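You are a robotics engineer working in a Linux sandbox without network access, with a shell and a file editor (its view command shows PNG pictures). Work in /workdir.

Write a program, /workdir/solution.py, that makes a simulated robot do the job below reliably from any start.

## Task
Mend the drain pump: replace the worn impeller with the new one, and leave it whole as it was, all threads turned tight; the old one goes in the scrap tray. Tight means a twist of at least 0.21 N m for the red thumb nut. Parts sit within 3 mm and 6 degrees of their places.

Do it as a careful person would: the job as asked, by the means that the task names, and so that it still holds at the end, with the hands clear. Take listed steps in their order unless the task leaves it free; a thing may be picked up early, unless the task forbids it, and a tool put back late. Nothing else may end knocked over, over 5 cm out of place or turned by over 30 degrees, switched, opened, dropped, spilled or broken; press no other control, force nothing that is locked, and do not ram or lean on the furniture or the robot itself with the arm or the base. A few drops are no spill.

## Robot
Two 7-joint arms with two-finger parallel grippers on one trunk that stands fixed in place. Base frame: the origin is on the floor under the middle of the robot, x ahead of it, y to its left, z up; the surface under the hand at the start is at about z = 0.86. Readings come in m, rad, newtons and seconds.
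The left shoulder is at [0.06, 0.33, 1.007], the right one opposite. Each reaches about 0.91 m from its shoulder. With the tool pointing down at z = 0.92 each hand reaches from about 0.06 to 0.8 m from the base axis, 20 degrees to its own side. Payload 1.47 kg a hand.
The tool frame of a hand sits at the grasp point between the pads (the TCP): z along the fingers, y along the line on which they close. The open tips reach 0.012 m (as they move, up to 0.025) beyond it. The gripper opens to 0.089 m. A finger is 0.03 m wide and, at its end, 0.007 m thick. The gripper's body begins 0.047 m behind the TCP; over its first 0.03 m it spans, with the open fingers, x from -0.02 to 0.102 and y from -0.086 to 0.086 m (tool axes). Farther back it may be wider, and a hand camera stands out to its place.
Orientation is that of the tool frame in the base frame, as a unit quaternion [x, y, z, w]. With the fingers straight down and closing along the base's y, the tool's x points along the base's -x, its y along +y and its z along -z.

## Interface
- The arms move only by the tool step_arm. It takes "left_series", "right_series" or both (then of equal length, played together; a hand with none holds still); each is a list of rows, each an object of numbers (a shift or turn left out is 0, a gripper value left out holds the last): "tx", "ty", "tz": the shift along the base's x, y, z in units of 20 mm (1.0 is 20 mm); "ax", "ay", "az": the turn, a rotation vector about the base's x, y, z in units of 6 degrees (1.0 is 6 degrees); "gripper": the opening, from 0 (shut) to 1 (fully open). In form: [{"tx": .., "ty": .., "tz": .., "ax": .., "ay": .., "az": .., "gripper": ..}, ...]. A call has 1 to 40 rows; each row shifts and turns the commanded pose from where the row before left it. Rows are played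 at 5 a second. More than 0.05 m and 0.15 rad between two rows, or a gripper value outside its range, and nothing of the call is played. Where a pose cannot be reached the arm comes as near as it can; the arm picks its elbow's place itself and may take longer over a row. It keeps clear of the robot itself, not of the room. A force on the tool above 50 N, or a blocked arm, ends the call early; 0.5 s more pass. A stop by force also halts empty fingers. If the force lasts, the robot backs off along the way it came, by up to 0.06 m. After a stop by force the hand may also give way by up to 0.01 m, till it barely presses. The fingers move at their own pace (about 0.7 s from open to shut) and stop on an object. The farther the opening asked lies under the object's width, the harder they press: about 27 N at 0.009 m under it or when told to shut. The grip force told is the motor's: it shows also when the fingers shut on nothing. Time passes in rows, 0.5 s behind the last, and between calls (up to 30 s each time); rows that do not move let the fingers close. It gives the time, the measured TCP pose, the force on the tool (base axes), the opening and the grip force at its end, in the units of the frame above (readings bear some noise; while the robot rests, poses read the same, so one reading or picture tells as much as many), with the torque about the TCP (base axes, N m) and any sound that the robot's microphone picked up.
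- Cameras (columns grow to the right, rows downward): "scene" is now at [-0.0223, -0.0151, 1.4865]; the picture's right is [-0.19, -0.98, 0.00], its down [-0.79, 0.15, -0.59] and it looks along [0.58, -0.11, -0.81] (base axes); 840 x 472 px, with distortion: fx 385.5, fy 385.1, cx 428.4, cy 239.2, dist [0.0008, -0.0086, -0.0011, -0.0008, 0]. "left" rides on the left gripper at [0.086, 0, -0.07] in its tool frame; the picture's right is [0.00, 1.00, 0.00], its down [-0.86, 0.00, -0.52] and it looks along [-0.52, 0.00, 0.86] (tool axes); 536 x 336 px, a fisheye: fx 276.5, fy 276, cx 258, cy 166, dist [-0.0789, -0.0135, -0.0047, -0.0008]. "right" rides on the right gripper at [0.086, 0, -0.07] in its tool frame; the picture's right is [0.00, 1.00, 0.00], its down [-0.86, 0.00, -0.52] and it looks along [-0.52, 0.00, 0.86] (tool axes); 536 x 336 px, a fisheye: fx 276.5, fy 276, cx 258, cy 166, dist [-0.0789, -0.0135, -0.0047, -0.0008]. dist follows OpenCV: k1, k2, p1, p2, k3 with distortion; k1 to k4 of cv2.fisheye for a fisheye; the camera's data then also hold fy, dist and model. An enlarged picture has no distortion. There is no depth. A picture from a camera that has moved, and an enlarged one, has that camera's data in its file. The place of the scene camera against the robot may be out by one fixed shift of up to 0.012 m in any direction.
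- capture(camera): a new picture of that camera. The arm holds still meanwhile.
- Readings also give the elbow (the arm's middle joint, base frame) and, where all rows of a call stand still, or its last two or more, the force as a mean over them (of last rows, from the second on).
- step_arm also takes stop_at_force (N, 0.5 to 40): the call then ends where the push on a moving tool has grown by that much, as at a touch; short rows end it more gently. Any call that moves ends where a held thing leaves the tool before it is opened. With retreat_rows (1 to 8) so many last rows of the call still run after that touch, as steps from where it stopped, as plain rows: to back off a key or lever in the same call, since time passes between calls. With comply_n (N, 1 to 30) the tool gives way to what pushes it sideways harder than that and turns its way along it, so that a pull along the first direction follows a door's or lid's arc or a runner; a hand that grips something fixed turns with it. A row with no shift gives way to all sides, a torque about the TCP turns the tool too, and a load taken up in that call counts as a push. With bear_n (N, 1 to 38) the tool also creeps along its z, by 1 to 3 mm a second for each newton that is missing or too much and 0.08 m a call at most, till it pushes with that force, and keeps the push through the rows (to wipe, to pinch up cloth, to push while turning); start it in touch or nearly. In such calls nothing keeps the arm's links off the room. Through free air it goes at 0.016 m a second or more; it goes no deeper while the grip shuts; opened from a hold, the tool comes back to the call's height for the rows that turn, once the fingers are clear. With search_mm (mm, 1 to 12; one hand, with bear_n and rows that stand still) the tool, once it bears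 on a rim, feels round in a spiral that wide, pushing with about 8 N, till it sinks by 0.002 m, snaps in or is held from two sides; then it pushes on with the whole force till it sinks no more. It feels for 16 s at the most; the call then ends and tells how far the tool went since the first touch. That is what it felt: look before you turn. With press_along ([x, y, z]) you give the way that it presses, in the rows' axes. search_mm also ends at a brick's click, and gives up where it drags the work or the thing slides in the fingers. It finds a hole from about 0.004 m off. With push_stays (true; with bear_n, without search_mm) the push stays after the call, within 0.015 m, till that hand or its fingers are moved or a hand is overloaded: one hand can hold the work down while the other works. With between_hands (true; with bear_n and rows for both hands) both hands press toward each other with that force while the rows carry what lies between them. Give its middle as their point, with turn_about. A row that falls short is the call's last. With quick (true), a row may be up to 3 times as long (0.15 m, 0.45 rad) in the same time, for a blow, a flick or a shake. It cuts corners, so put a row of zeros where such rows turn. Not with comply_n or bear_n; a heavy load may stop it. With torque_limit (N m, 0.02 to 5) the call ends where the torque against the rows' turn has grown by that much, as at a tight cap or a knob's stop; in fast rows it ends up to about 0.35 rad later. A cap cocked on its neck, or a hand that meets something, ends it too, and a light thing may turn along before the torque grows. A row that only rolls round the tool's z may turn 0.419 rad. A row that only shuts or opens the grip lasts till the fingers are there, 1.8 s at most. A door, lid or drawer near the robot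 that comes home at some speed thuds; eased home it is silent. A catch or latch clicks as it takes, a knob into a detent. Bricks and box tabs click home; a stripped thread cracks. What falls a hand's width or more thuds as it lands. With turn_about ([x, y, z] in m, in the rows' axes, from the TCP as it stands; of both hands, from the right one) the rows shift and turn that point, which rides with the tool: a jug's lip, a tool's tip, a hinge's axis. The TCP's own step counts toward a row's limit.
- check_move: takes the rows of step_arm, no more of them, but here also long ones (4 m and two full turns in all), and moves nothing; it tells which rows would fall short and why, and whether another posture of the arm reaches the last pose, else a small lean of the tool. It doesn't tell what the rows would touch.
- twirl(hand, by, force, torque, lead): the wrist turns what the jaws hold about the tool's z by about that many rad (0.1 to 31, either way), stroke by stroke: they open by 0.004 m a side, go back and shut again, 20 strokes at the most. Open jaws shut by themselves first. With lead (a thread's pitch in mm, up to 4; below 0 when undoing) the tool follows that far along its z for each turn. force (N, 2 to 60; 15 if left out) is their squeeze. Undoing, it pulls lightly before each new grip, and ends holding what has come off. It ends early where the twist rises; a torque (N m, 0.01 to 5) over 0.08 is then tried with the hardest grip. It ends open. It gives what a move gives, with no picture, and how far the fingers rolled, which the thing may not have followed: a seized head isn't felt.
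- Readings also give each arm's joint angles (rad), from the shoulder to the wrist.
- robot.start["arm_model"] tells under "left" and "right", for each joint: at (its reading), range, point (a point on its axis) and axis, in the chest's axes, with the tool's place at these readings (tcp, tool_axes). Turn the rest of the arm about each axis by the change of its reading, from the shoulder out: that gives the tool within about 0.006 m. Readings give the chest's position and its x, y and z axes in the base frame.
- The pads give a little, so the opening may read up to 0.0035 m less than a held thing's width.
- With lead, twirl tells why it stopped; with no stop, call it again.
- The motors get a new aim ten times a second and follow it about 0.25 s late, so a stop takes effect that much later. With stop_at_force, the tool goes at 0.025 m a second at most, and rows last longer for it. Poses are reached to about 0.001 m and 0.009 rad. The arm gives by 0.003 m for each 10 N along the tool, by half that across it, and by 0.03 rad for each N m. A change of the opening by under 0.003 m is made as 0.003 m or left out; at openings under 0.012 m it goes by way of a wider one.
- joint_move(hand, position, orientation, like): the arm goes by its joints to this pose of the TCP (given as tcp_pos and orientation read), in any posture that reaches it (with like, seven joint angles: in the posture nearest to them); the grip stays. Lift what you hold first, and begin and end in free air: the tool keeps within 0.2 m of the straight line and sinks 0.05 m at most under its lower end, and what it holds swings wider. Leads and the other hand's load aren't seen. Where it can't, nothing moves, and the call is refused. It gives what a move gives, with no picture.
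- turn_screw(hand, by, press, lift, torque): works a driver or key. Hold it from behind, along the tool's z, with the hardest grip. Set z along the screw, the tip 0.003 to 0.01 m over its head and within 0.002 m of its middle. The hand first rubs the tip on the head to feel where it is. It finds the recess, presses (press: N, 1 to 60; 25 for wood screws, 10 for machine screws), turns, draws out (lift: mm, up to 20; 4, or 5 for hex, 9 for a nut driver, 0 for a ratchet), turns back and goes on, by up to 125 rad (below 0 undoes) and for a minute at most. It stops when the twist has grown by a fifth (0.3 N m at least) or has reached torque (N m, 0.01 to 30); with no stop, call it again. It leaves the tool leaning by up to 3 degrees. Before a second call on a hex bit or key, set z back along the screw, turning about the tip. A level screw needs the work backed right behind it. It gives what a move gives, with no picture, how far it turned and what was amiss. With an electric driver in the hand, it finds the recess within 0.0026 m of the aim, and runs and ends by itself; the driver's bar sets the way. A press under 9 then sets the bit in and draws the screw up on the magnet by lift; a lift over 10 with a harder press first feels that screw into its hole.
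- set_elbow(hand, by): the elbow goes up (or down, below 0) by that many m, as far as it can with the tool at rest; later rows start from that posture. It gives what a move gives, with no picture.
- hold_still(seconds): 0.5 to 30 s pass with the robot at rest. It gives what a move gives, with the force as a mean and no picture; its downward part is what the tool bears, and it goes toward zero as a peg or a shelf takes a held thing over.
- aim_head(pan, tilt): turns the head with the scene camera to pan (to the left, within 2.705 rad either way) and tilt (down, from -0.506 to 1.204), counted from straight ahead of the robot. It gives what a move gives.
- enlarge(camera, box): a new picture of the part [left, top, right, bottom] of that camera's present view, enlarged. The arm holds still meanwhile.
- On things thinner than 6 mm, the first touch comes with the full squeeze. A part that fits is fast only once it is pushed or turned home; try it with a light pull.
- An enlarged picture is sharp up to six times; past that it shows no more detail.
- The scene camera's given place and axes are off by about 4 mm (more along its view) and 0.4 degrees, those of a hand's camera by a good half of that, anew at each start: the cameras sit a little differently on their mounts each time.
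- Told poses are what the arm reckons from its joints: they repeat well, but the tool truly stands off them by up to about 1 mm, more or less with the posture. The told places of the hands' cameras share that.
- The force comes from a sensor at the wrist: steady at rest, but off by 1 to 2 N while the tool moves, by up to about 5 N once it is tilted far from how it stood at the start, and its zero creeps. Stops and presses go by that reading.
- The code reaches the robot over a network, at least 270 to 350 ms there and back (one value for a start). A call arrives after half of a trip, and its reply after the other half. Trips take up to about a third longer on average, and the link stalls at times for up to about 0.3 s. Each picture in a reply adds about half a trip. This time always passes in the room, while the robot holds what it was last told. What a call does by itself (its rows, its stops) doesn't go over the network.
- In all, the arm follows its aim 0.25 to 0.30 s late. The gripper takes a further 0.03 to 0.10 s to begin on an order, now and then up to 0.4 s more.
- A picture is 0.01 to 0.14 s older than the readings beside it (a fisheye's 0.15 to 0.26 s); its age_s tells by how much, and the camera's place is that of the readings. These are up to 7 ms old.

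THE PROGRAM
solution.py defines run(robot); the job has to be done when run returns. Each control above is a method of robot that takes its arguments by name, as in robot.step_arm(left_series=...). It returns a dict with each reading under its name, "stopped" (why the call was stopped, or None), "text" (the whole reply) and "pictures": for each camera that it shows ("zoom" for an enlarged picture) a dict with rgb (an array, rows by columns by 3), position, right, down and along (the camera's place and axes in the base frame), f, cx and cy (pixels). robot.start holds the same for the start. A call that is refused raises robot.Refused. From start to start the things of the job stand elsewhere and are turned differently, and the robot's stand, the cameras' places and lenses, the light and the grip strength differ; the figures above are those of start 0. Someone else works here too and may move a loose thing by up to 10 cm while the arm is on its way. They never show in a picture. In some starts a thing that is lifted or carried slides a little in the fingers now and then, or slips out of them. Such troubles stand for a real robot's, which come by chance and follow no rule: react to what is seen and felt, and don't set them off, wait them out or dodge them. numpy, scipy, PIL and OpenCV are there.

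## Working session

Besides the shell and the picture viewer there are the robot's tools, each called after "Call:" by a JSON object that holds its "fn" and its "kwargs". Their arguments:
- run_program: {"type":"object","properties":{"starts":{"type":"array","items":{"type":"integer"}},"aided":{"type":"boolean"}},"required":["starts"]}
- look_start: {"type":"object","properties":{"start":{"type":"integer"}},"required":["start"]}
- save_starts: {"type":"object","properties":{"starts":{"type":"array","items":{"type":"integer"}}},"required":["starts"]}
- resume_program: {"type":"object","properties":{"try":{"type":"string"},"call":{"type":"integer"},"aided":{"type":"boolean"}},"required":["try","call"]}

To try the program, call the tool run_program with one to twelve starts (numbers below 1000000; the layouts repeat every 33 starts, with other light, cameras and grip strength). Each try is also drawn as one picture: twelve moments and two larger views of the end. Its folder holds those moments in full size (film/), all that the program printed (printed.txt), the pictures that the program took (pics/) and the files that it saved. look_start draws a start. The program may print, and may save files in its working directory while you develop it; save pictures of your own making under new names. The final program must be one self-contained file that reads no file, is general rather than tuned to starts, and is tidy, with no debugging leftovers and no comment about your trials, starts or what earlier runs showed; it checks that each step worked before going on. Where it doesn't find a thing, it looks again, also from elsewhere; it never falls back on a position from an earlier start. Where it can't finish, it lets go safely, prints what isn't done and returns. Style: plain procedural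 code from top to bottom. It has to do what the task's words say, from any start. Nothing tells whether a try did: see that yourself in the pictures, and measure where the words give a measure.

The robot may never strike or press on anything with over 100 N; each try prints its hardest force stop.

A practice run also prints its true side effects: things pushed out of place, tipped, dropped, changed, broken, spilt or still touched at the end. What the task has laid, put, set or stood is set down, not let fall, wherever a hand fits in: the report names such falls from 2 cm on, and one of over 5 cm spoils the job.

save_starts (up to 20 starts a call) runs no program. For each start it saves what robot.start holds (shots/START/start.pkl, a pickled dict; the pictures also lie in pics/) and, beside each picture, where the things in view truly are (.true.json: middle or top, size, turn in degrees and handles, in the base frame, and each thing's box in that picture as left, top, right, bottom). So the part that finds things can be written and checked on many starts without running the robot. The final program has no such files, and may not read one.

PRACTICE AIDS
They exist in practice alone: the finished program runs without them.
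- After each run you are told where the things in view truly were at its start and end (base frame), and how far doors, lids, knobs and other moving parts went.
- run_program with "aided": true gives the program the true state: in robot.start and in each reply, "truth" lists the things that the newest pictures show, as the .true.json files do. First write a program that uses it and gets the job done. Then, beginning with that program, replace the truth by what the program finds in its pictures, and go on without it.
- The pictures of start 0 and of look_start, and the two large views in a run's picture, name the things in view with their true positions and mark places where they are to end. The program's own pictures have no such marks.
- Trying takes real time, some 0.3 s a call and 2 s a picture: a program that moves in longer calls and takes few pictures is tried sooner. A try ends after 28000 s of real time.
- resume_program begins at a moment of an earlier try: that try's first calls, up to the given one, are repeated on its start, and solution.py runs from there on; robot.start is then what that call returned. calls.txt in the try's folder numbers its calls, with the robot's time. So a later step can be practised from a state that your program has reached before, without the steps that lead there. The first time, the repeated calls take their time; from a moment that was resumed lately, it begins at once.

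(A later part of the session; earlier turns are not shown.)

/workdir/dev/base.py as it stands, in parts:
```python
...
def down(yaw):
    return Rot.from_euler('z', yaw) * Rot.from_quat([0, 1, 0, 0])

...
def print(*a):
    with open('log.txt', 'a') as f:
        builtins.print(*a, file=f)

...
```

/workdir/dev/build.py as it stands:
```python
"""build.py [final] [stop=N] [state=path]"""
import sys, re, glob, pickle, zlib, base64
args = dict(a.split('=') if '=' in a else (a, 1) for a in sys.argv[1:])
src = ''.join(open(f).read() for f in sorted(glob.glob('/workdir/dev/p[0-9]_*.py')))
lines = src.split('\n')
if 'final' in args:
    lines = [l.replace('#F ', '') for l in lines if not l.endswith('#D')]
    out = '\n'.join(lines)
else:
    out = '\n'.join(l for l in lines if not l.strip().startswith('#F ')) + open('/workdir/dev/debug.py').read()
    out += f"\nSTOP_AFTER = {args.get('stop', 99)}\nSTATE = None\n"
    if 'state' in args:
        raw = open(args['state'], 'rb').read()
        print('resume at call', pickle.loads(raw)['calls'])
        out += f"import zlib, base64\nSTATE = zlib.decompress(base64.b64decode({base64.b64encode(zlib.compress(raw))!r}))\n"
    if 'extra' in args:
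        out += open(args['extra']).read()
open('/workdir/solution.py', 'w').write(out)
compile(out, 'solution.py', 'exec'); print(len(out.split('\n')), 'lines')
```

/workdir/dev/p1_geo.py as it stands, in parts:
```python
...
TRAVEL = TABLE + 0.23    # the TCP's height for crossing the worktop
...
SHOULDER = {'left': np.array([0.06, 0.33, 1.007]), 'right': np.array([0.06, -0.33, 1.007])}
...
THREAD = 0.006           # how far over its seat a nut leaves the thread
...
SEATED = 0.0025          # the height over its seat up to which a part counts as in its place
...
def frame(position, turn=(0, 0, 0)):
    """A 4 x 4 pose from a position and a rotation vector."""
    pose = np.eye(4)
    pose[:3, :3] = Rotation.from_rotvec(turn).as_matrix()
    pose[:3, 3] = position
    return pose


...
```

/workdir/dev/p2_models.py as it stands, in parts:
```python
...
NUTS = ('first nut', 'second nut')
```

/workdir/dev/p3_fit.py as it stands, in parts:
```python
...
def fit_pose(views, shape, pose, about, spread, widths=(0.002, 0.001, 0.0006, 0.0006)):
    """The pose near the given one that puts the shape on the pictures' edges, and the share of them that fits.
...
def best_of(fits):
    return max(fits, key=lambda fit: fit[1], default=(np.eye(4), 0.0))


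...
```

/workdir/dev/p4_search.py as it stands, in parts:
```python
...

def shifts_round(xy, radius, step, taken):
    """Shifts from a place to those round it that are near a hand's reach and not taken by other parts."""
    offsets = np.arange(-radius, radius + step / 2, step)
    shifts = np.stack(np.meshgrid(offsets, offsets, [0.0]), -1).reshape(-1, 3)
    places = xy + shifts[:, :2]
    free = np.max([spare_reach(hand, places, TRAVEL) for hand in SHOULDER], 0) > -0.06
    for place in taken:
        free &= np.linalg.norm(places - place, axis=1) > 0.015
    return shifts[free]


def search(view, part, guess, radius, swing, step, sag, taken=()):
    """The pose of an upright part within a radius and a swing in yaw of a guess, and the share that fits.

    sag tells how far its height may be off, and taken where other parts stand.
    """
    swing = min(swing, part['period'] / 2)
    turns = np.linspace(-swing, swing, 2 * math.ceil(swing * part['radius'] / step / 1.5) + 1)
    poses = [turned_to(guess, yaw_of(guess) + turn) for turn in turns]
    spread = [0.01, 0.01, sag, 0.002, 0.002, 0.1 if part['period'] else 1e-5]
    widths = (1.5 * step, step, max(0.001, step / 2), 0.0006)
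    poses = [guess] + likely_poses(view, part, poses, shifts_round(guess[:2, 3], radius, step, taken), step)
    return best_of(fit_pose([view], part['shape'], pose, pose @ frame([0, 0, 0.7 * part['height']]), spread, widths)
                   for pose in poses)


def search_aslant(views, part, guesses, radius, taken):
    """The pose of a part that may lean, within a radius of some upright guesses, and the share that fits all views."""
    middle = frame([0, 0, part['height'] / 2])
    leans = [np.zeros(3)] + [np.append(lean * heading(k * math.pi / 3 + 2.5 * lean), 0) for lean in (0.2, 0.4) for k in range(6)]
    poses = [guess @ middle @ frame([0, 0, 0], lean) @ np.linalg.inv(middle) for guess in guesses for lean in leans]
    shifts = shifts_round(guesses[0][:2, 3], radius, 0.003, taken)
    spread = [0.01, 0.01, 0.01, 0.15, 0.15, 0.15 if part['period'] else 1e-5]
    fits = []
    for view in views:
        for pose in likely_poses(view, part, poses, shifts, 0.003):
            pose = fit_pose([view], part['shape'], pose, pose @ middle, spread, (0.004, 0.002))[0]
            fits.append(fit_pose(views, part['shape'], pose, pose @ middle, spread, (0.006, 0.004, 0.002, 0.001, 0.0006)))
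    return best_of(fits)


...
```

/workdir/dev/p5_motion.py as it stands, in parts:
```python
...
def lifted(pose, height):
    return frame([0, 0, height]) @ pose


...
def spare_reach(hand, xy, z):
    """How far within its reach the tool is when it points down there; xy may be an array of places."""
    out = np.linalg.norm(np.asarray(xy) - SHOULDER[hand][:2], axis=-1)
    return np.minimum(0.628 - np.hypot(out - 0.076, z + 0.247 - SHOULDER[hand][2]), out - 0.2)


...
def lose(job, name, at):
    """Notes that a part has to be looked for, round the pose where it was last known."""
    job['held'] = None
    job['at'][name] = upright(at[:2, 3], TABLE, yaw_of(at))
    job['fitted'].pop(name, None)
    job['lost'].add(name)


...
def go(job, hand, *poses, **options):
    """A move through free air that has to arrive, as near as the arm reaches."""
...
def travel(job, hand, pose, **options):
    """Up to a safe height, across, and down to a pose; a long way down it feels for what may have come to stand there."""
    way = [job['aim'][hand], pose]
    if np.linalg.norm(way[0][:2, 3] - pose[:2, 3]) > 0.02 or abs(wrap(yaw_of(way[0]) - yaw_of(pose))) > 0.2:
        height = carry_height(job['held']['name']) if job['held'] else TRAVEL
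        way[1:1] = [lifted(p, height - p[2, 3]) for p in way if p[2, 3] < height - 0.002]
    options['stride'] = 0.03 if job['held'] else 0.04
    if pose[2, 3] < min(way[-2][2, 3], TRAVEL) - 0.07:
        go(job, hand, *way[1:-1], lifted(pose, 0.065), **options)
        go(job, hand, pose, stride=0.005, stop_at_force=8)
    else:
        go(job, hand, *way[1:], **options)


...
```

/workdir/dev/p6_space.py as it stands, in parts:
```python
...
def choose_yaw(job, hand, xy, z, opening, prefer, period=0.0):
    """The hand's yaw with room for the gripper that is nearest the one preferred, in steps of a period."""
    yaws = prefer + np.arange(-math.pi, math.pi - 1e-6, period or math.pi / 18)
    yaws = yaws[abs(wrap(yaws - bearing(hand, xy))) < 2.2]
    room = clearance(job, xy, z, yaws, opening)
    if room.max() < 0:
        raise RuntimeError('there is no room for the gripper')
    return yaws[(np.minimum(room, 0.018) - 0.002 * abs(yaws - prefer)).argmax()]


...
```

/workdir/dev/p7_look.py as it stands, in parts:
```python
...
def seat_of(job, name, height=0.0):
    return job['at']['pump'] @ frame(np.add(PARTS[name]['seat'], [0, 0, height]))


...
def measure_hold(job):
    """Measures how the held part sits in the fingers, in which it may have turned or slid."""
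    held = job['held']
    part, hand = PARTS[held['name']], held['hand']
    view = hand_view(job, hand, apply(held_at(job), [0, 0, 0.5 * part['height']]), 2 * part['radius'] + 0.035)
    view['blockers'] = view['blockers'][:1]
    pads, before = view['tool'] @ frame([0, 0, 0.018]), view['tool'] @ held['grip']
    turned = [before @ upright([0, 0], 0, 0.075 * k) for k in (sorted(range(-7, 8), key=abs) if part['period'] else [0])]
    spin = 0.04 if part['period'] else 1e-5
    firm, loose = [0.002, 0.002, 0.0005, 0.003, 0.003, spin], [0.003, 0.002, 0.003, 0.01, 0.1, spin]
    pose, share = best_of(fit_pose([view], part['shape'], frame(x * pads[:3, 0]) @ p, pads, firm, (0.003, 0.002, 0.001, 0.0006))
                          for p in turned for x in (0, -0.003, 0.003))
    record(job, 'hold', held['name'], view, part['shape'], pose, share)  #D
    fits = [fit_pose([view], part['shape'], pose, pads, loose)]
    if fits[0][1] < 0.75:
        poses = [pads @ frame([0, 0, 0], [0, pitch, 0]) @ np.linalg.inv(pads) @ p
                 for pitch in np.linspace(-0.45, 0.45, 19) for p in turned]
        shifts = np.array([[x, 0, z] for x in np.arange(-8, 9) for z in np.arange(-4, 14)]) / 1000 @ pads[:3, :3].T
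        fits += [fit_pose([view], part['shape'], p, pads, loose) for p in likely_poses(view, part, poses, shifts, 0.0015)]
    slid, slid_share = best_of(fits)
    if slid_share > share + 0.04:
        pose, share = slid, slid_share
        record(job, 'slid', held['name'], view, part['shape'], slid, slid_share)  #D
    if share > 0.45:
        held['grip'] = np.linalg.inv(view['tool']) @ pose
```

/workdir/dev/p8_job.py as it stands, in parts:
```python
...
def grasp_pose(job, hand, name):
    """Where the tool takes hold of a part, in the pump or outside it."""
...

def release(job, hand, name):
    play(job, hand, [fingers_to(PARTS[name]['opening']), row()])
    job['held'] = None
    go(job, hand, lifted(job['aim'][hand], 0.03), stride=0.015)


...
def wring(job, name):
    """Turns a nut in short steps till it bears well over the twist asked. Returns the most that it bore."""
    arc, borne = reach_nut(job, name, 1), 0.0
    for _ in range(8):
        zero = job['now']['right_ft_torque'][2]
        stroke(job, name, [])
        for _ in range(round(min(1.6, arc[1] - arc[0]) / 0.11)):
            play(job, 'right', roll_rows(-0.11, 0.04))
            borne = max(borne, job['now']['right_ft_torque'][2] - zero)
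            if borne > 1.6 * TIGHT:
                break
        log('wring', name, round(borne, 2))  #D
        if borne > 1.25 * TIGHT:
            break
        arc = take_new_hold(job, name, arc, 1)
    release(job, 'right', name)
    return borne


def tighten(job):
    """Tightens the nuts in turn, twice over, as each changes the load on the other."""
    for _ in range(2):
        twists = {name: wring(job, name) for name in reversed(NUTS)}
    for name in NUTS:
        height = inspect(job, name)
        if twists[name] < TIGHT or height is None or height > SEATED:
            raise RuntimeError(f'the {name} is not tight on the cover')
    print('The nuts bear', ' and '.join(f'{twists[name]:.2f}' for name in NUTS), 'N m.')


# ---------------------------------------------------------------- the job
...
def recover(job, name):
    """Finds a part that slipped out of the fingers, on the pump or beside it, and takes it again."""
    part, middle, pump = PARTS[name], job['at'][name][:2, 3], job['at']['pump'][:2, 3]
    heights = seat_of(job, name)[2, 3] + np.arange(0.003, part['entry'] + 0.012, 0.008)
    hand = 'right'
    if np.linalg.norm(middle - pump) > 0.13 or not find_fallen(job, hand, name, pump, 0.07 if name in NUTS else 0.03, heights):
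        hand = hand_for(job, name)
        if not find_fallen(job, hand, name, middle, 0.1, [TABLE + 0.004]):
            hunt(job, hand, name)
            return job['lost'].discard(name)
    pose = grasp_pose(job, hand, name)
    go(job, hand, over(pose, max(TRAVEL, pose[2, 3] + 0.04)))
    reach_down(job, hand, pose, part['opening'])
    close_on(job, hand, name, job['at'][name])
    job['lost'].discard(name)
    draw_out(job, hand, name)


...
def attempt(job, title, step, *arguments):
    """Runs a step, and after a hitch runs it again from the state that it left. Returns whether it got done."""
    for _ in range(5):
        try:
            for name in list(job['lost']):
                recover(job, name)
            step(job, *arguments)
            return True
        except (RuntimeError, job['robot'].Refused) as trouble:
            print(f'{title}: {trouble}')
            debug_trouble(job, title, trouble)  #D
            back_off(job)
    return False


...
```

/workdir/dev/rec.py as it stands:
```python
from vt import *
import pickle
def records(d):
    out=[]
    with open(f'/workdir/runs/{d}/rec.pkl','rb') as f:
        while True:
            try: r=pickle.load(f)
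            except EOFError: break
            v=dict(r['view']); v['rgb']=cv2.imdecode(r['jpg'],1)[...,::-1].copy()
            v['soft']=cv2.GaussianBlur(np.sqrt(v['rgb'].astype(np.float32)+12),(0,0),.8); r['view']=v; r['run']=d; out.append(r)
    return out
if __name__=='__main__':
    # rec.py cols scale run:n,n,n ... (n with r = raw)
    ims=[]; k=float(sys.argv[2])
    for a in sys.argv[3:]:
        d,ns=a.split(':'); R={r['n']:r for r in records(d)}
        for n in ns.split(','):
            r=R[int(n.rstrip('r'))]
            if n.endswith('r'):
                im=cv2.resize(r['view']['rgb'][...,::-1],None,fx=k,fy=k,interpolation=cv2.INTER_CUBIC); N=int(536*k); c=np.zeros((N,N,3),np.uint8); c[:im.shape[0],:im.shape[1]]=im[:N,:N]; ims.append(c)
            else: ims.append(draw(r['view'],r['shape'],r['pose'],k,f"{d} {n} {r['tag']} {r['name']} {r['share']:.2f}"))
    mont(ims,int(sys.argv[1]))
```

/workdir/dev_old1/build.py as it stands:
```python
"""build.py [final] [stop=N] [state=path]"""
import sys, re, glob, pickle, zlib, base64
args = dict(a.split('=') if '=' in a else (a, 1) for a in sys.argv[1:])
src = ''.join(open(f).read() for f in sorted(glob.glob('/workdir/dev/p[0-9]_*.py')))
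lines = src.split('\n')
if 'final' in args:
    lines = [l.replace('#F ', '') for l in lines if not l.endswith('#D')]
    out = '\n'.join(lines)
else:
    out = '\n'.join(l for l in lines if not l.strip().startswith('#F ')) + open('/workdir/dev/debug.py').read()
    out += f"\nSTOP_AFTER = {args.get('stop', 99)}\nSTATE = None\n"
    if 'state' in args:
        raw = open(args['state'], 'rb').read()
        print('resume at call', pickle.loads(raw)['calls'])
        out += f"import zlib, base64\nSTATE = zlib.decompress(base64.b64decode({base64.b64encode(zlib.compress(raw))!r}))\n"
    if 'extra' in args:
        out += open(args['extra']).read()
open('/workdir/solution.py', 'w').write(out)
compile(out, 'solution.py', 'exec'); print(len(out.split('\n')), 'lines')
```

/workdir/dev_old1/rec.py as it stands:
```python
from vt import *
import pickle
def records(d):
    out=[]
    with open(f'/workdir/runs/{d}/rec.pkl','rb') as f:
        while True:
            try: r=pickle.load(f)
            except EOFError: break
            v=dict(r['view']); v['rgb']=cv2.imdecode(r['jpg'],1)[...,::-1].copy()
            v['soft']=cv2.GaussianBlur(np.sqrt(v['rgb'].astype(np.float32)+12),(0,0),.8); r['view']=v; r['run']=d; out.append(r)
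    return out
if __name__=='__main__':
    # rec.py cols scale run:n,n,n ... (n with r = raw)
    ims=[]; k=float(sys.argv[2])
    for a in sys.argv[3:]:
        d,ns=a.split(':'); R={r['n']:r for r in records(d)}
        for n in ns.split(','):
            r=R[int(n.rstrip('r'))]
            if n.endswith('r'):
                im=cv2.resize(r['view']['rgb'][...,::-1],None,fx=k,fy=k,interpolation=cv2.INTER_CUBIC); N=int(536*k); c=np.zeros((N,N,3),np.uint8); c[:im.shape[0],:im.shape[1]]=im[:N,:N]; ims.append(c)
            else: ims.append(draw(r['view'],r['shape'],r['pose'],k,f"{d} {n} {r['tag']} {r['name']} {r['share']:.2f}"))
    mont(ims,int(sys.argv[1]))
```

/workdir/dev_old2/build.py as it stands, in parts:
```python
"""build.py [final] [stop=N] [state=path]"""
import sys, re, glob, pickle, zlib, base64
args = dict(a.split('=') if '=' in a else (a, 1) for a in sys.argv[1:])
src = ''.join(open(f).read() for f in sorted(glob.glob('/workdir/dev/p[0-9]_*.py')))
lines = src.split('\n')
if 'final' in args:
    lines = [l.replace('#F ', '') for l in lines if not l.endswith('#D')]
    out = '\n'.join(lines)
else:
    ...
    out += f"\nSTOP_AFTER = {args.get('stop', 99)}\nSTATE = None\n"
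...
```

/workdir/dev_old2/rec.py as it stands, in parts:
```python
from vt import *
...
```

```bash
cd /workdir; awk '/step 8/,/step 9/' runs/029_start129/log.txt | cut -c1-230 | head -70; cd dev; python rec.py 4 0.6 029_start129:65,66,68,69,71,72,74,75
```

```text
===== step 8 put back the cover calls=392 t=795.3 wall=1336
  [393] t=799 r n=9 p=[493.3, -115.9, 1089.7] yaw=26.3 e=[0.8, 0.2, -0.3] F=[-0.1, 0.2, 0.3] T=[-0.03, -0.03, 0.02] g=43.6  
  <62> glance cover share=0.92 at=[492.5, -115.8, 860.1] yaw=-63.5 tilt=0.0 
  [395] t=801 r n=2 p=[492.4, -115.9, 1047.3] yaw=26.6 e=[-0.0, -0.1, 0.3] F=[-0.1, -0.1, 0.6] T=[0.02, -0.01, 0.01] g=43.6  
  [396] t=805 r n=14 p=[492.5, -116.2, 981.1] yaw=26.6 e=[0.1, -0.4, -0.9] F=[-0.7, -0.2, 0.2] T=[0.03, -0.1, 0.01] g=43.6 {'stop_at_force': 8} 
  <63> glance cover share=0.87 at=[492.1, -115.6, 860.2] yaw=-63.4 tilt=0.0 
  [398] t=806 r n=1 p=[492.0, -115.4, 960.5] yaw=26.6 e=[-0.1, 0.2, -0.5] F=[-0.4, -0.4, 0.1] T=[0.06, -0.07, 0.01] g=43.6  
  [399] t=808 r n=5 p=[491.9, -115.5, 937.1] yaw=26.6 e=[-0.2, 0.1, 0.1] F=[-0.6, -0.1, 0.0] T=[0.02, -0.09, 0.01] g=43.6 {'stop_at_force': 6} 
  [400] t=810 r n=2 p=[491.9, -115.5, 937.3] yaw=26.6 e=[-0.1, 0.0, 0.2] F=[-0.9, 0.1, -0.1] T=[0.0, -0.11, 0.01] g=26.0  
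  [401] t=811 r n=3 p=[492.4, -115.5, 958.1] yaw=26.6 e=[0.4, 0.0, 1.0] F=[-0.5, -0.3, 0.1] T=[0.02, -0.12, 0.0] g=26.0  
  [402] t=814 r n=11 p=[388.3, -262.2, 1106.7] yaw=44.9 e=[-0.9, -0.5, -0.3] F=[-0.6, 0.4, -0.7] T=[-0.06, -0.08, 0.01] g=26.0  
  <64> glance pump share=0.71 at=[410.9, -240.3, 859.7] yaw=-45.2 tilt=0.1 
  <65> hold cover share=0.27 at=[391.5, -258.4, 1029.8] yaw=-21.4 tilt=0.3 
  <66> slid cover share=0.42 at=[383.9, -267.6, 1020.6] yaw=-47.1 tilt=13.3 
  [405] t=823 r n=20 p=[411.5, -240.9, 1061.9] yaw=44.9 e=[0.0, 0.0, 0.0] F=[1.8, -1.1, -2.0] T=[-0.05, -0.19, 0.06] g=26.0 {'stop_at_force': 5} stopped in row 19 (right hand): the force on the tool change
lowered cover 0 46.6
  [406] t=824 r n=1 p=[410.1, -239.8, 1067.6] yaw=45.0 e=[-1.4, 1.1, 0.7] F=[-0.7, 0.1, -1.2] T=[-0.01, -0.1, 0.01] g=26.0  
  [407] t=825 r n=4 p=[389.8, -261.9, 1107.9] yaw=44.9 e=[0.4, -0.4, 0.9] F=[-0.7, 0.0, -1.1] T=[0.0, -0.1, 0.01] g=26.0  
  <67> glance pump share=0.76 at=[410.9, -240.3, 859.3] yaw=-45.1 tilt=0.0 
  <68> hold cover share=0.29 at=[393.1, -257.6, 1030.5] yaw=-27.0 tilt=0.2 
  <69> slid cover share=0.44 at=[383.2, -268.3, 1017.5] yaw=-48.2 tilt=14.6 
  [410] t=834 r n=20 p=[410.9, -240.5, 1061.4] yaw=45.0 e=[0.0, 0.0, 0.0] F=[1.6, -0.8, -1.6] T=[0.02, -0.2, 0.08] g=26.0 {'stop_at_force': 5} stopped in row 19 (right hand): the force on the tool change
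lowered cover 1 46.1
  [411] t=835 r n=1 p=[410.2, -240.5, 1066.9] yaw=44.9 e=[-0.7, -0.0, 0.5] F=[-0.8, -0.1, -1.0] T=[0.01, -0.12, 0.01] g=26.0  
  [412] t=837 r n=3 p=[389.6, -261.0, 1107.1] yaw=44.5 e=[0.2, 0.4, 0.1] F=[-0.6, -0.1, -0.9] T=[0.03, -0.08, 0.01] g=26.0  
  <70> glance pump share=0.77 at=[411.1, -240.5, 860.1] yaw=-45.2 tilt=0.0 
  <71> hold cover share=0.25 at=[391.3, -257.7, 1030.6] yaw=-20.9 tilt=0.6 
  <72> slid cover share=0.53 at=[387.3, -263.2, 1016.1] yaw=-48.7 tilt=6.7 
  [415] t=845 r n=15 p=[406.4, -246.4, 1059.8] yaw=47.6 e=[0.5, -0.5, 0.9] F=[1.0, -1.3, 1.3] T=[-0.03, -0.16, -0.06] g=26.0 {'stop_at_force': 5} 
  [416] t=846 r n=1 p=[406.4, -246.4, 1059.8] yaw=47.8 e=[0.5, -0.5, 0.9] F=[1.0, -2.9, 2.2] T=[-0.09, -0.11, -0.09] g=26.0  
  [417] t=847 r n=1 p=[406.4, -246.4, 1059.8] yaw=47.8 e=[0.5, -0.5, 0.9] F=[0.9, -2.9, 2.0] T=[-0.08, -0.14, -0.1] g=26.0  
  [418] t=848 r n=1 p=[406.3, -246.4, 1059.8] yaw=47.9 e=[0.4, -0.5, 0.9] F=[2.4, -3.4, 2.9] T=[-0.09, -0.17, -0.07] g=26.0  
  [419] t=849 r n=1 p=[406.6, -246.2, 1059.6] yaw=47.8 e=[0.7, -0.3, 0.7] F=[3.5, -2.3, 1.3] T=[-0.12, -0.21, -0.1] g=26.0  
  [420] t=850 r n=19 p=[405.7, -245.5, 1051.7] yaw=48.0 e=[0.0, 0.0, 0.0] F=[2.9, -1.0, -1.8] T=[-0.03, -0.24, 0.0] g=26.0 {'stop_at_force': 4} stopped in row 5 (right hand): the force on the tool changed
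lowered cover 2 22.8
  [421] t=864 r n=3 p=[407.6, -242.6, 1033.8] yaw=47.4 e=[0.0, 0.0, 0.0] F=[-0.3, -1.2, 0.3] T=[-0.02, -0.07, 0.01] g=26.0 {'bear_n': 11, 'search_mm': 4} stopped in row 3 (right hand): it sank and bears again, or i
searched cover 2 4.9
  [422] t=868 r n=19 p=[408.8, -242.4, 1033.4] yaw=47.4 e=[0.0, 0.0, 0.0] F=[-3.8, -4.7, 10.3] T=[-0.06, 0.0, 0.03] g=26.0 {'bear_n': 12} 
rubbed cover 2 4.5
  [423] t=870 r n=6 p=[408.3, -241.9, 1052.5] yaw=47.4 e=[-0.5, 0.5, -6.4] F=[-0.6, -0.8, -1.0] T=[0.03, -0.1, 0.01] g=26.0  
  [424] t=872 r n=1 p=[408.4, -242.3, 1056.6] yaw=47.4 e=[-0.4, 0.1, -2.3] F=[-0.8, -0.3, -1.1] T=[0.02, -0.13, 0.01] g=26.0  
  [425] t=873 r n=4 p=[385.7, -268.2, 1105.7] yaw=47.6 e=[-0.1, -0.0, -1.3] F=[-1.3, 0.1, -0.9] T=[-0.03, -0.19, 0.01] g=26.0  
  <73> glance pump share=0.82 at=[410.6, -240.5, 859.8] yaw=-45.5 tilt=0.0 
  <74> hold cover share=0.51 at=[382.7, -271.6, 1012.3] yaw=-45.0 tilt=6.0 
  <75> slid cover share=0.84 at=[383.0, -272.2, 1010.6] yaw=-45.0 tilt=5.2 
  [428] t=880 r n=16 p=[407.2, -243.7, 1063.3] yaw=47.6 e=[-0.5, -0.3, -0.1] F=[-0.8, -0.1, -1.1] T=[0.01, -0.12, 0.01] g=26.0 {'stop_at_force': 5} 
  [429] t=881 r n=1 p=[407.7, -242.7, 1063.1] yaw=47.6 e=[-0.0, 0.7, -0.3] F=[-0.9, -0.3, -1.0] T=[0.05, -0.13, 0.01] g=26.0  
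  [430] t=882 r n=1 p=[407.1, -243.7, 1063.9] yaw=47.0 e=[-0.6, -0.3, 0.5] F=[-0.8, -0.2, -0.9] T=[0.02, -0.11, 0.0] g=26.0  
  [431] t=883 r n=1 p=[408.5, -243.5, 1063.5] yaw=47.6 e=[0.8, -0.1, 0.1] F=[-0.9, -0.3, -0.9] T=[0.04, -0.13, 0.01] g=26.0  
  [432] t=884 r n=1 p=[407.6, -243.3, 1063.0] yaw=47.6 e=[-0.1, 0.1, -0.4] F=[-0.8, -0.2, -0.9] T=[0.03, -0.12, 0.0] g=26.0  
  [433] t=889 r n=19 p=[408.4, -243.2, 1033.4] yaw=47.0 e=[0.0, 0.0, 0.0] F=[-1.1, 0.1, 0.4] T=[0.03, -0.11, 0.02] g=26.0 {'stop_at_force': 4} stopped in row 19 (right hand): the force on the tool change
lowered cover 3 0.0
  [434] t=893 r n=19 p=[408.9, -243.1, 1033.1] yaw=47.2 e=[0.0, 0.0, 0.0] F=[-3.1, -1.7, 11.4] T=[-0.01, -0.02, 0.08] g=26.0 {'bear_n': 14} 
rubbed cover 3 -0.3
  [435] t=896 r n=2 p=[408.9, -243.1, 1033.1] yaw=47.2 e=[0.0, 0.0, 0.0] F=[-0.8, 0.0, 0.3] T=[0.0, -0.11, 0.01] g=44.0  
  [436] t=897 r n=3 p=[407.6, -243.0, 1056.0] yaw=47.2 e=[-1.3, 0.1, -7.1] F=[-0.7, 0.1, 0.1] T=[0.0, -0.1, 0.0] g=44.0  
  [437] t=898 r n=1 p=[408.8, -242.6, 1060.6] yaw=47.2 e=[-0.1, 0.5, -2.5] F=[-0.8, 0.3, 0.1] T=[-0.02, -0.12, 0.0] g=44.0  
  [438] t=899 r n=1 p=[403.3, -247.9, 1074.0] yaw=44.6 e=[-0.1, -0.3, -1.0] F=[-0.8, -0.2, 0.5] T=[0.03, -0.12, 0.01] g=44.0  
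  <76> glance pump share=0.72 at=[410.3, -240.7, 859.4] yaw=-45.5 tilt=0.2 
  <77> inspect cover share=0.86 at=[410.8, -240.5, 937.8] yaw=-45.4 tilt=0.1 
height cover -0.2
===== step 9 screw on the first nut calls=439 t=899.0 wall=1526
```

View /workdir/tmp/a.png

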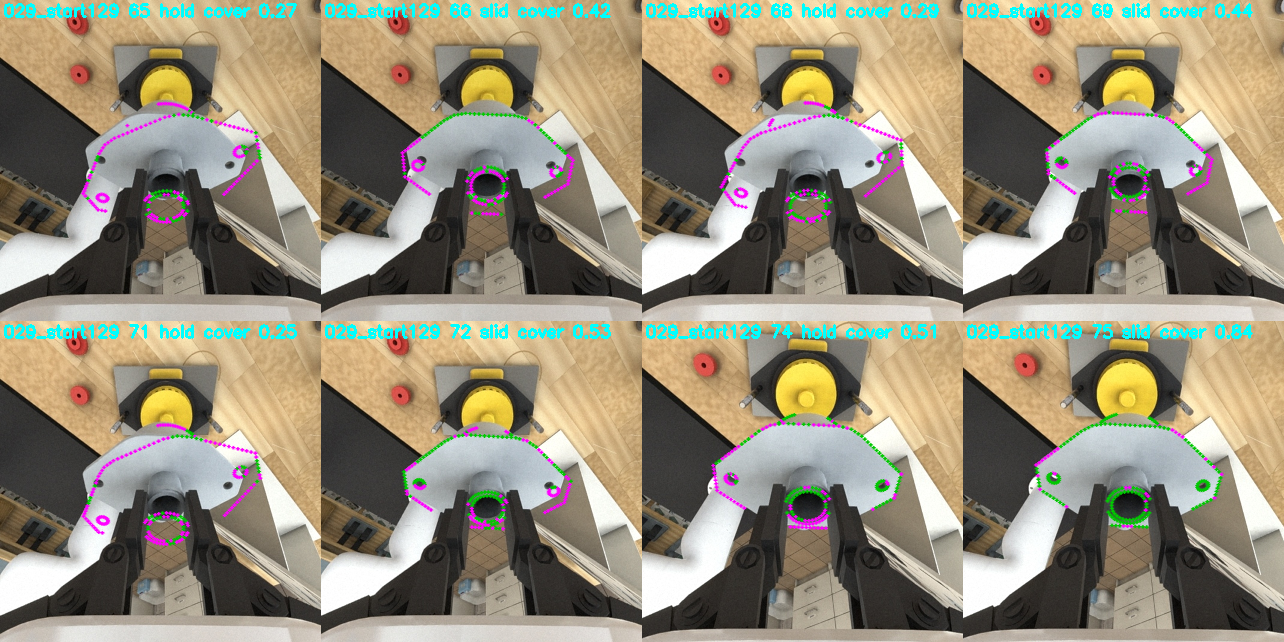

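```bash
cd /workdir; rm -rf dev_old4; cp -r dev dev_old4; python - <<'EOF'
import re
def sub(f, a, b):
    s = open(f).read(); assert s.count(a) == 1, (f, a, s.count(a)); open(f, 'w').write(s.replace(a, b))

# post-fit rejection
sub('dev/p4_search.py', '''def shifts_round(xy, radius, step, taken):
    """Shifts from a place to those round it that are near a hand's reach and not taken by other parts."""
    offsets = np.arange(-radius, radius + step / 2, step)
    shifts = np.stack(np.meshgrid(offsets, offsets, [0.0]), -1).reshape(-1, 3)
    places = xy + shifts[:, :2]
    free = np.max([spare_reach(hand, places, TRAVEL) for hand in SHOULDER], 0) > -0.06
    for place in taken:
        free &= np.linalg.norm(places - place, axis=1) > 0.015
    return shifts[free]
''', '''def vacant(places, taken):
    """Which places are not those where other parts stand."""
    return np.all([np.linalg.norm(places - place, axis=-1) > 0.015 for place in taken], 0)


def shifts_round(xy, radius, step, taken):
    """Shifts from a place to the vacant ones round it that are near a hand's reach."""
    offsets = np.arange(-radius, radius + step / 2, step)
    shifts = np.stack(np.meshgrid(offsets, offsets, [0.0]), -1).reshape(-1, 3)
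    places = xy + shifts[:, :2]
    near = np.max([spare_reach(hand, places, TRAVEL) for hand in SHOULDER], 0) > -0.06
    return shifts[near & vacant(places, taken)]
''')
sub('dev/p4_search.py', '''    return best_of(fit_pose([view], part['shape'], pose, pose @ frame([0, 0, 0.7 * part['height']]), spread, widths)
                   for pose in poses)
''', '''    fits = [fit_pose([view], part['shape'], pose, pose @ frame([0, 0, 0.7 * part['height']]), spread, widths) for pose in poses]
    return best_of(fit for fit in fits if vacant(fit[0][:2, 3], taken))
''')
sub('dev/p4_search.py', '''(0.006, 0.004, 0.002, 0.001, 0.0006)))
    return best_of(fits)
''', '''(0.006, 0.004, 0.002, 0.001, 0.0006)))
    return best_of(fit for fit in fits if vacant(fit[0][:2, 3], taken))
''')

# longer guarded descents
sub('dev/p5_motion.py', '''    if pose[2, 3] < min(way[-2][2, 3], TRAVEL) - 0.07:
        go(job, hand, *way[1:-1], lifted(pose, 0.065), **options)
''', '''    depth = min(way[-2][2, 3], TRAVEL - 0.04) - pose[2, 3]
    if depth > 0.03:
        go(job, hand, *way[1:-1], lifted(pose, depth), **options)
''')

# lenient yaw
sub('dev/p6_space.py', '''    """The hand's yaw with room for the gripper that is nearest the one preferred, in steps of a period."""
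''', '''    """The hand's yaw, in steps of a period, that has room for the gripper or else the most, and is near the one preferred."""
''')
sub('dev/p6_space.py', '''    if room.max() < 0:
        raise RuntimeError('there is no room for the gripper')
''', '')

# slid parts
sub('dev/p7_look.py', 'for z in np.arange(-4, 14)])', 'for z in np.arange(-4, 23)])')

# recover
sub('dev/p8_job.py', '''        release(job, hand, name)
        raise RuntimeError(f'the {name} does not come out')
''', '''        release(job, hand, name)
        if name not in job['fitted']:
            lose(job, name, job['at'][name])
        raise RuntimeError(f'the {name} does not come out')
''')
sub('dev/p8_job.py', '''            return job['lost'].discard(name)
    pose = grasp_pose(job, hand, name)
''', '''            return job['lost'].discard(name)
    offset = (np.linalg.inv(seat_of(job, name)) @ job['at'][name])[:3, 3]
    if name in NUTS and np.linalg.norm(offset[:2]) < 0.004 and offset[2] < THREAD + 0.004:  # it has dropped onto its thread
        job['fitted'][name] = THREAD
        return job['lost'].discard(name)
    pose = grasp_pose(job, hand, name)
''')
sub('dev/p8_job.py', '''    for _ in range(5):
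        try:
''', '''    for _ in range(8):
        try:
''')
sub('dev/p8_job.py', '''            raise RuntimeError(f'the {name} is not tight on the cover')
''', '''            raise RuntimeError(f'the {name} is not tight on the cover')
        if height < -SEATED:
            print(f'Not done: the {name} is tight, but upside down.')
''')
EOF
grep -n "recover" dev/p8_job.py; grep -n "TROUBLE" -B12 runs/029_start146/log.txt | cut -c1-220 | sed -n 14,60p
```

```text
114:        return recover(job, name)
381:def recover(job, name):
418:                recover(job, name)
98-  [89] t=210 r n=2 p=[362.3, -115.4, 1049.5] yaw=138.6 e=[0.2, -0.2, 0.1] F=[0.1, 0.1, 0.0] T=[0.0, 0.0, 0.01] g=39.6  
99-  [90] t=212 r n=3 p=[362.1, -115.8, 1089.4] yaw=138.6 e=[0.0, -0.6, -0.6] F=[0.1, 0.2, 0.3] T=[-0.03, 0.01, 0.0] g=39.6 {'stop_at_force': 12} 
100-  [91] t=218 r n=24 p=[362.3, -151.5, 1104.3] yaw=-53.0 e=[1.3, 0.1, -0.7] F=[-0.5, 0.3, 0.1] T=[-0.03, -0.07, 0.02] g=69.6  
101-  [93] t=222 r n=10 p=[355.9, -176.7, 1104.1] yaw=27.7 e=[0.6, 0.0, -0.9] F=[0.0, 0.3, 0.5] T=[-0.04, -0.01, 0.0] g=69.6  
102-  [95] t=225 r n=10 p=[379.1, -186.2, 1105.4] yaw=107.6 e=[-0.0, 0.4, 0.4] F=[-0.2, 0.3, 0.5] T=[-0.03, -0.03, 0.01] g=69.6  
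103-  <12> fallen first nut share=0.61 at=[342.4, -140.3, 982.2] yaw=-0.7 tilt=0.2 err=[-0.6, -0.3, -4.8] dyaw=-4.7 truetilt=180
104-  <13> fallen first nut share=0.61 at=[342.4, -140.3, 982.2] yaw=-0.7 tilt=0.2 err=[-0.6, -0.3, -4.8] dyaw=-4.7 truetilt=180
105-  <14> fallen first nut share=0.61 at=[342.4, -140.3, 982.2] yaw=-0.7 tilt=0.2 err=[-0.6, -0.3, -4.8] dyaw=-4.7 truetilt=180
106-  [97] t=228 r n=3 p=[342.8, -140.9, 1089.5] yaw=127.8 e=[0.4, -0.5, -0.5] F=[0.0, 0.5, 0.3] T=[-0.05, 0.0, 0.01] g=69.6  
107-  [98] t=229 r n=2 p=[342.9, -140.4, 1033.3] yaw=127.5 e=[0.5, -0.0, 0.1] F=[-0.3, 0.0, 0.3] T=[0.0, -0.06, 0.01] g=37.6  
108-  [99] t=231 r n=5 p=[343.2, -140.5, 1022.2] yaw=127.5 e=[0.0, 0.0, 0.0] F=[0.2, 0.2, 0.5] T=[-0.03, 0.0, 0.01] g=37.6 {'stop_at_force': 6} stopped in row 5 (right hand): the force on the tool changed
109:!!!!! TROUBLE take off the first nut the fingers met something on their way down ['recover:1497', 'reach_down:1135']
110-  [100] t=233 r n=2 p=[342.2, -140.7, 1022.7] yaw=128.0 e=[-1.0, -0.2, 0.5] F=[0.5, 0.0, 0.7] T=[-0.04, 0.01, 0.0] g=40.9  
111-  [101] t=236 r n=5 p=[341.9, -140.6, 1090.0] yaw=128.0 e=[-1.3, -0.1, 0.0] F=[-0.2, 0.3, 0.3] T=[-0.04, -0.05, 0.01] g=40.9 {'stop_at_force': 12} 
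112-  [102] t=242 r n=22 p=[360.4, -151.6, 1105.6] yaw=-53.0 e=[-0.6, -0.0, 0.6] F=[0.2, 0.2, 0.2] T=[-0.03, 0.02, 0.01] g=69.6  
113-  [104] t=245 r n=10 p=[354.9, -176.6, 1105.1] yaw=27.8 e=[-0.4, 0.1, 0.1] F=[-0.4, 0.0, 0.4] T=[0.01, -0.06, 0.01] g=69.6  
114-  [106] t=248 r n=10 p=[379.0, -186.5, 1105.4] yaw=107.7 e=[-0.1, 0.1, 0.4] F=[-0.3, 0.6, 0.7] T=[-0.07, -0.04, 0.01] g=69.6  
115-  <15> fallen first nut share=0.62 at=[341.5, -140.8, 981.9] yaw=-1.7 tilt=5.1 err=[-0.9, -0.3, -5.1] dyaw=-5.7 truetilt=180
116-  <16> fallen first nut share=0.62 at=[341.5, -140.8, 981.9] yaw=-1.7 tilt=5.1 err=[-0.9, -0.3, -5.1] dyaw=-5.7 truetilt=180
117-  <17> fallen first nut share=0.62 at=[341.5, -140.8, 981.9] yaw=-1.7 tilt=5.1 err=[-0.9, -0.3, -5.1] dyaw=-5.7 truetilt=180
118-  [108] t=252 r n=3 p=[342.0, -140.1, 1090.2] yaw=127.1 e=[-0.1, 0.2, 0.2] F=[-0.2, 0.2, 0.3] T=[-0.03, -0.03, 0.02] g=69.6  
119-  [109] t=253 r n=2 p=[341.8, -140.8, 1034.4] yaw=126.9 e=[-0.3, -0.5, 0.3] F=[-0.5, 0.1, 0.5] T=[0.0, -0.07, 0.01] g=37.6  
120-  [110] t=255 r n=5 p=[342.2, -140.6, 1022.2] yaw=126.8 e=[0.0, 0.0, 0.0] F=[0.8, -0.8, 1.0] T=[-0.02, 0.03, -0.01] g=37.6 {'stop_at_force': 6} stopped in row 5 (right hand): the force on the tool changed
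121:!!!!! TROUBLE take off the first nut the fingers met something on their way down ['recover:1497', 'reach_down:1135']
--
126-  [117] t=272 r n=10 p=[378.7, -186.5, 1105.4] yaw=107.8 e=[-0.4, 0.1, 0.4] F=[0.1, 0.1, 0.3] T=[-0.02, 0.0, 0.01] g=69.6  
127-  <18> fallen first nut share=0.80 at=[384.4, -219.0, 986.4] yaw=-1.6 tilt=0.6 err=[-0.5, -0.1, -0.6] dyaw=76.4 truetilt=0
128-  <19> fallen first nut share=0.80 at=[384.4, -219.0, 986.4] yaw=-1.6 tilt=0.6 err=[-0.5, -0.1, -0.6] dyaw=76.4 truetilt=0
129-  <20> fallen first nut share=0.80 at=[384.4, -219.0, 986.4] yaw=-1.6 tilt=0.6 err=[-0.5, -0.1, -0.6] dyaw=76.4 truetilt=0
130-  [119] t=275 r n=1 p=[384.1, -218.6, 1089.9] yaw=107.2 e=[-0.4, 0.5, -0.1] F=[0.0, -0.2, 0.0] T=[0.03, 0.0, 0.01] g=69.6  
131-  [120] t=276 r n=2 p=[384.4, -219.2, 1037.9] yaw=107.2 e=[-0.1, -0.1, 0.5] F=[0.3, 0.0, 0.5] T=[0.01, 0.05, 0.01] g=37.6  
132-  [121] t=278 r n=5 p=[384.7, -218.7, 1013.1] yaw=106.7 e=[0.2, 0.4, -0.3] F=[-0.1, 0.1, 0.4] T=[0.0, -0.03, 0.02] g=37.6 {'stop_at_force': 6} 
133-  [122] t=279 r n=2 p=[384.5, -218.8, 1013.5] yaw=106.7 e=[-0.1, 0.1, 0.3] F=[-0.9, -0.6, 0.7] T=[0.05, -0.02, -0.01] g=27.7  
134-  [123] t=281 r n=9 p=[383.7, -219.2, 1013.5] yaw=106.7 e=[0.0, 0.0, 0.0] F=[-3.2, -1.3, 0.3] T=[0.04, 0.02, -0.01] g=27.7 {'stop_at_force': 7} stopped in row 3 (right hand): the force on the tool changed
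135-  [124] t=282 r n=1 p=[383.8, -219.0, 1013.5] yaw=107.0 e=[-0.8, -0.1, 0.3] F=[-5.8, -1.4, 0.7] T=[-0.02, 0.02, 0.02] g=27.7 {'stop_at_force': 5} 
136-  [125] t=284 r n=2 p=[383.7, -219.0, 1013.4] yaw=107.0 e=[-0.4, -0.1, 0.0] F=[0.0, -0.3, 0.5] T=[0.07, -0.01, 0.02] g=37.6  
137-  [126] t=285 r n=3 p=[384.8, -218.2, 1043.3] yaw=107.0 e=[0.7, 0.7, -0.1] F=[0.2, 0.0, -0.1] T=[0.02, 0.02, 0.02] g=37.6  
138:!!!!! TROUBLE take off the first nut the first nut does not come out ['recover:1500', 'draw_out:1238']
--
143-  [131] t=295 r n=11 p=[356.1, -228.6, 1139.1] yaw=18.5 e=[0.1, 0.1, -0.9] F=[0.5, 0.2, 0.4] T=[-0.01, 0.06, 0.01] g=37.6  
144-  <22> scan first nut share=0.77 at=[383.2, -219.5, 985.3] yaw=-1.6 tilt=0.6 err=[-0.7, -0.5, -1.7] dyaw=75.4 truetilt=0
145-  [133] t=298 r n=10 p=[383.3, -220.2, 1090.7] yaw=96.5 e=[0.0, -0.7, 0.7] F=[0.2, -0.3, 0.4] T=[0.06, 0.03, 0.01] g=37.6  
146-  <23> glance first nut share=0.17 at=[382.5, -218.5, 860.0] yaw=-1.6 tilt=0.6 err=[-1.4, 0.5, -127.0] dyaw=75.4 truetilt=0
147-  [135] t=302 r n=10 p=[355.5, -229.1, 1141.0] yaw=18.8 e=[0.7, 0.1, 1.0] F=[0.0, 0.0, 0.4] T=[0.0, 0.0, 0.01] g=37.6  
148-  <24> scan first nut share=0.61 at=[282.3, -100.0, 854.4] yaw=-1.6 tilt=0.6 err=[-60.6, 40.0, -132.6] dyaw=-5.6 truetilt=180
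149-  [137] t=307 r n=17 p=[282.0, -100.0, 1089.6] yaw=156.9 e=[-0.4, 0.0, -0.4] F=[-0.2, -0.1, 0.3] T=[0.02, -0.03, 0.0] g=37.6  
150-  <25> glance first nut share=0.11 at=[280.4, -100.7, 863.9] yaw=-1.6 tilt=0.6 err=[-62.5, 39.2, -123.1] dyaw=-5.6 truetilt=180
```

```bash
cd /workdir; python dev/build.py extra=tmp/x3.py
```

```text
1665 lines
```

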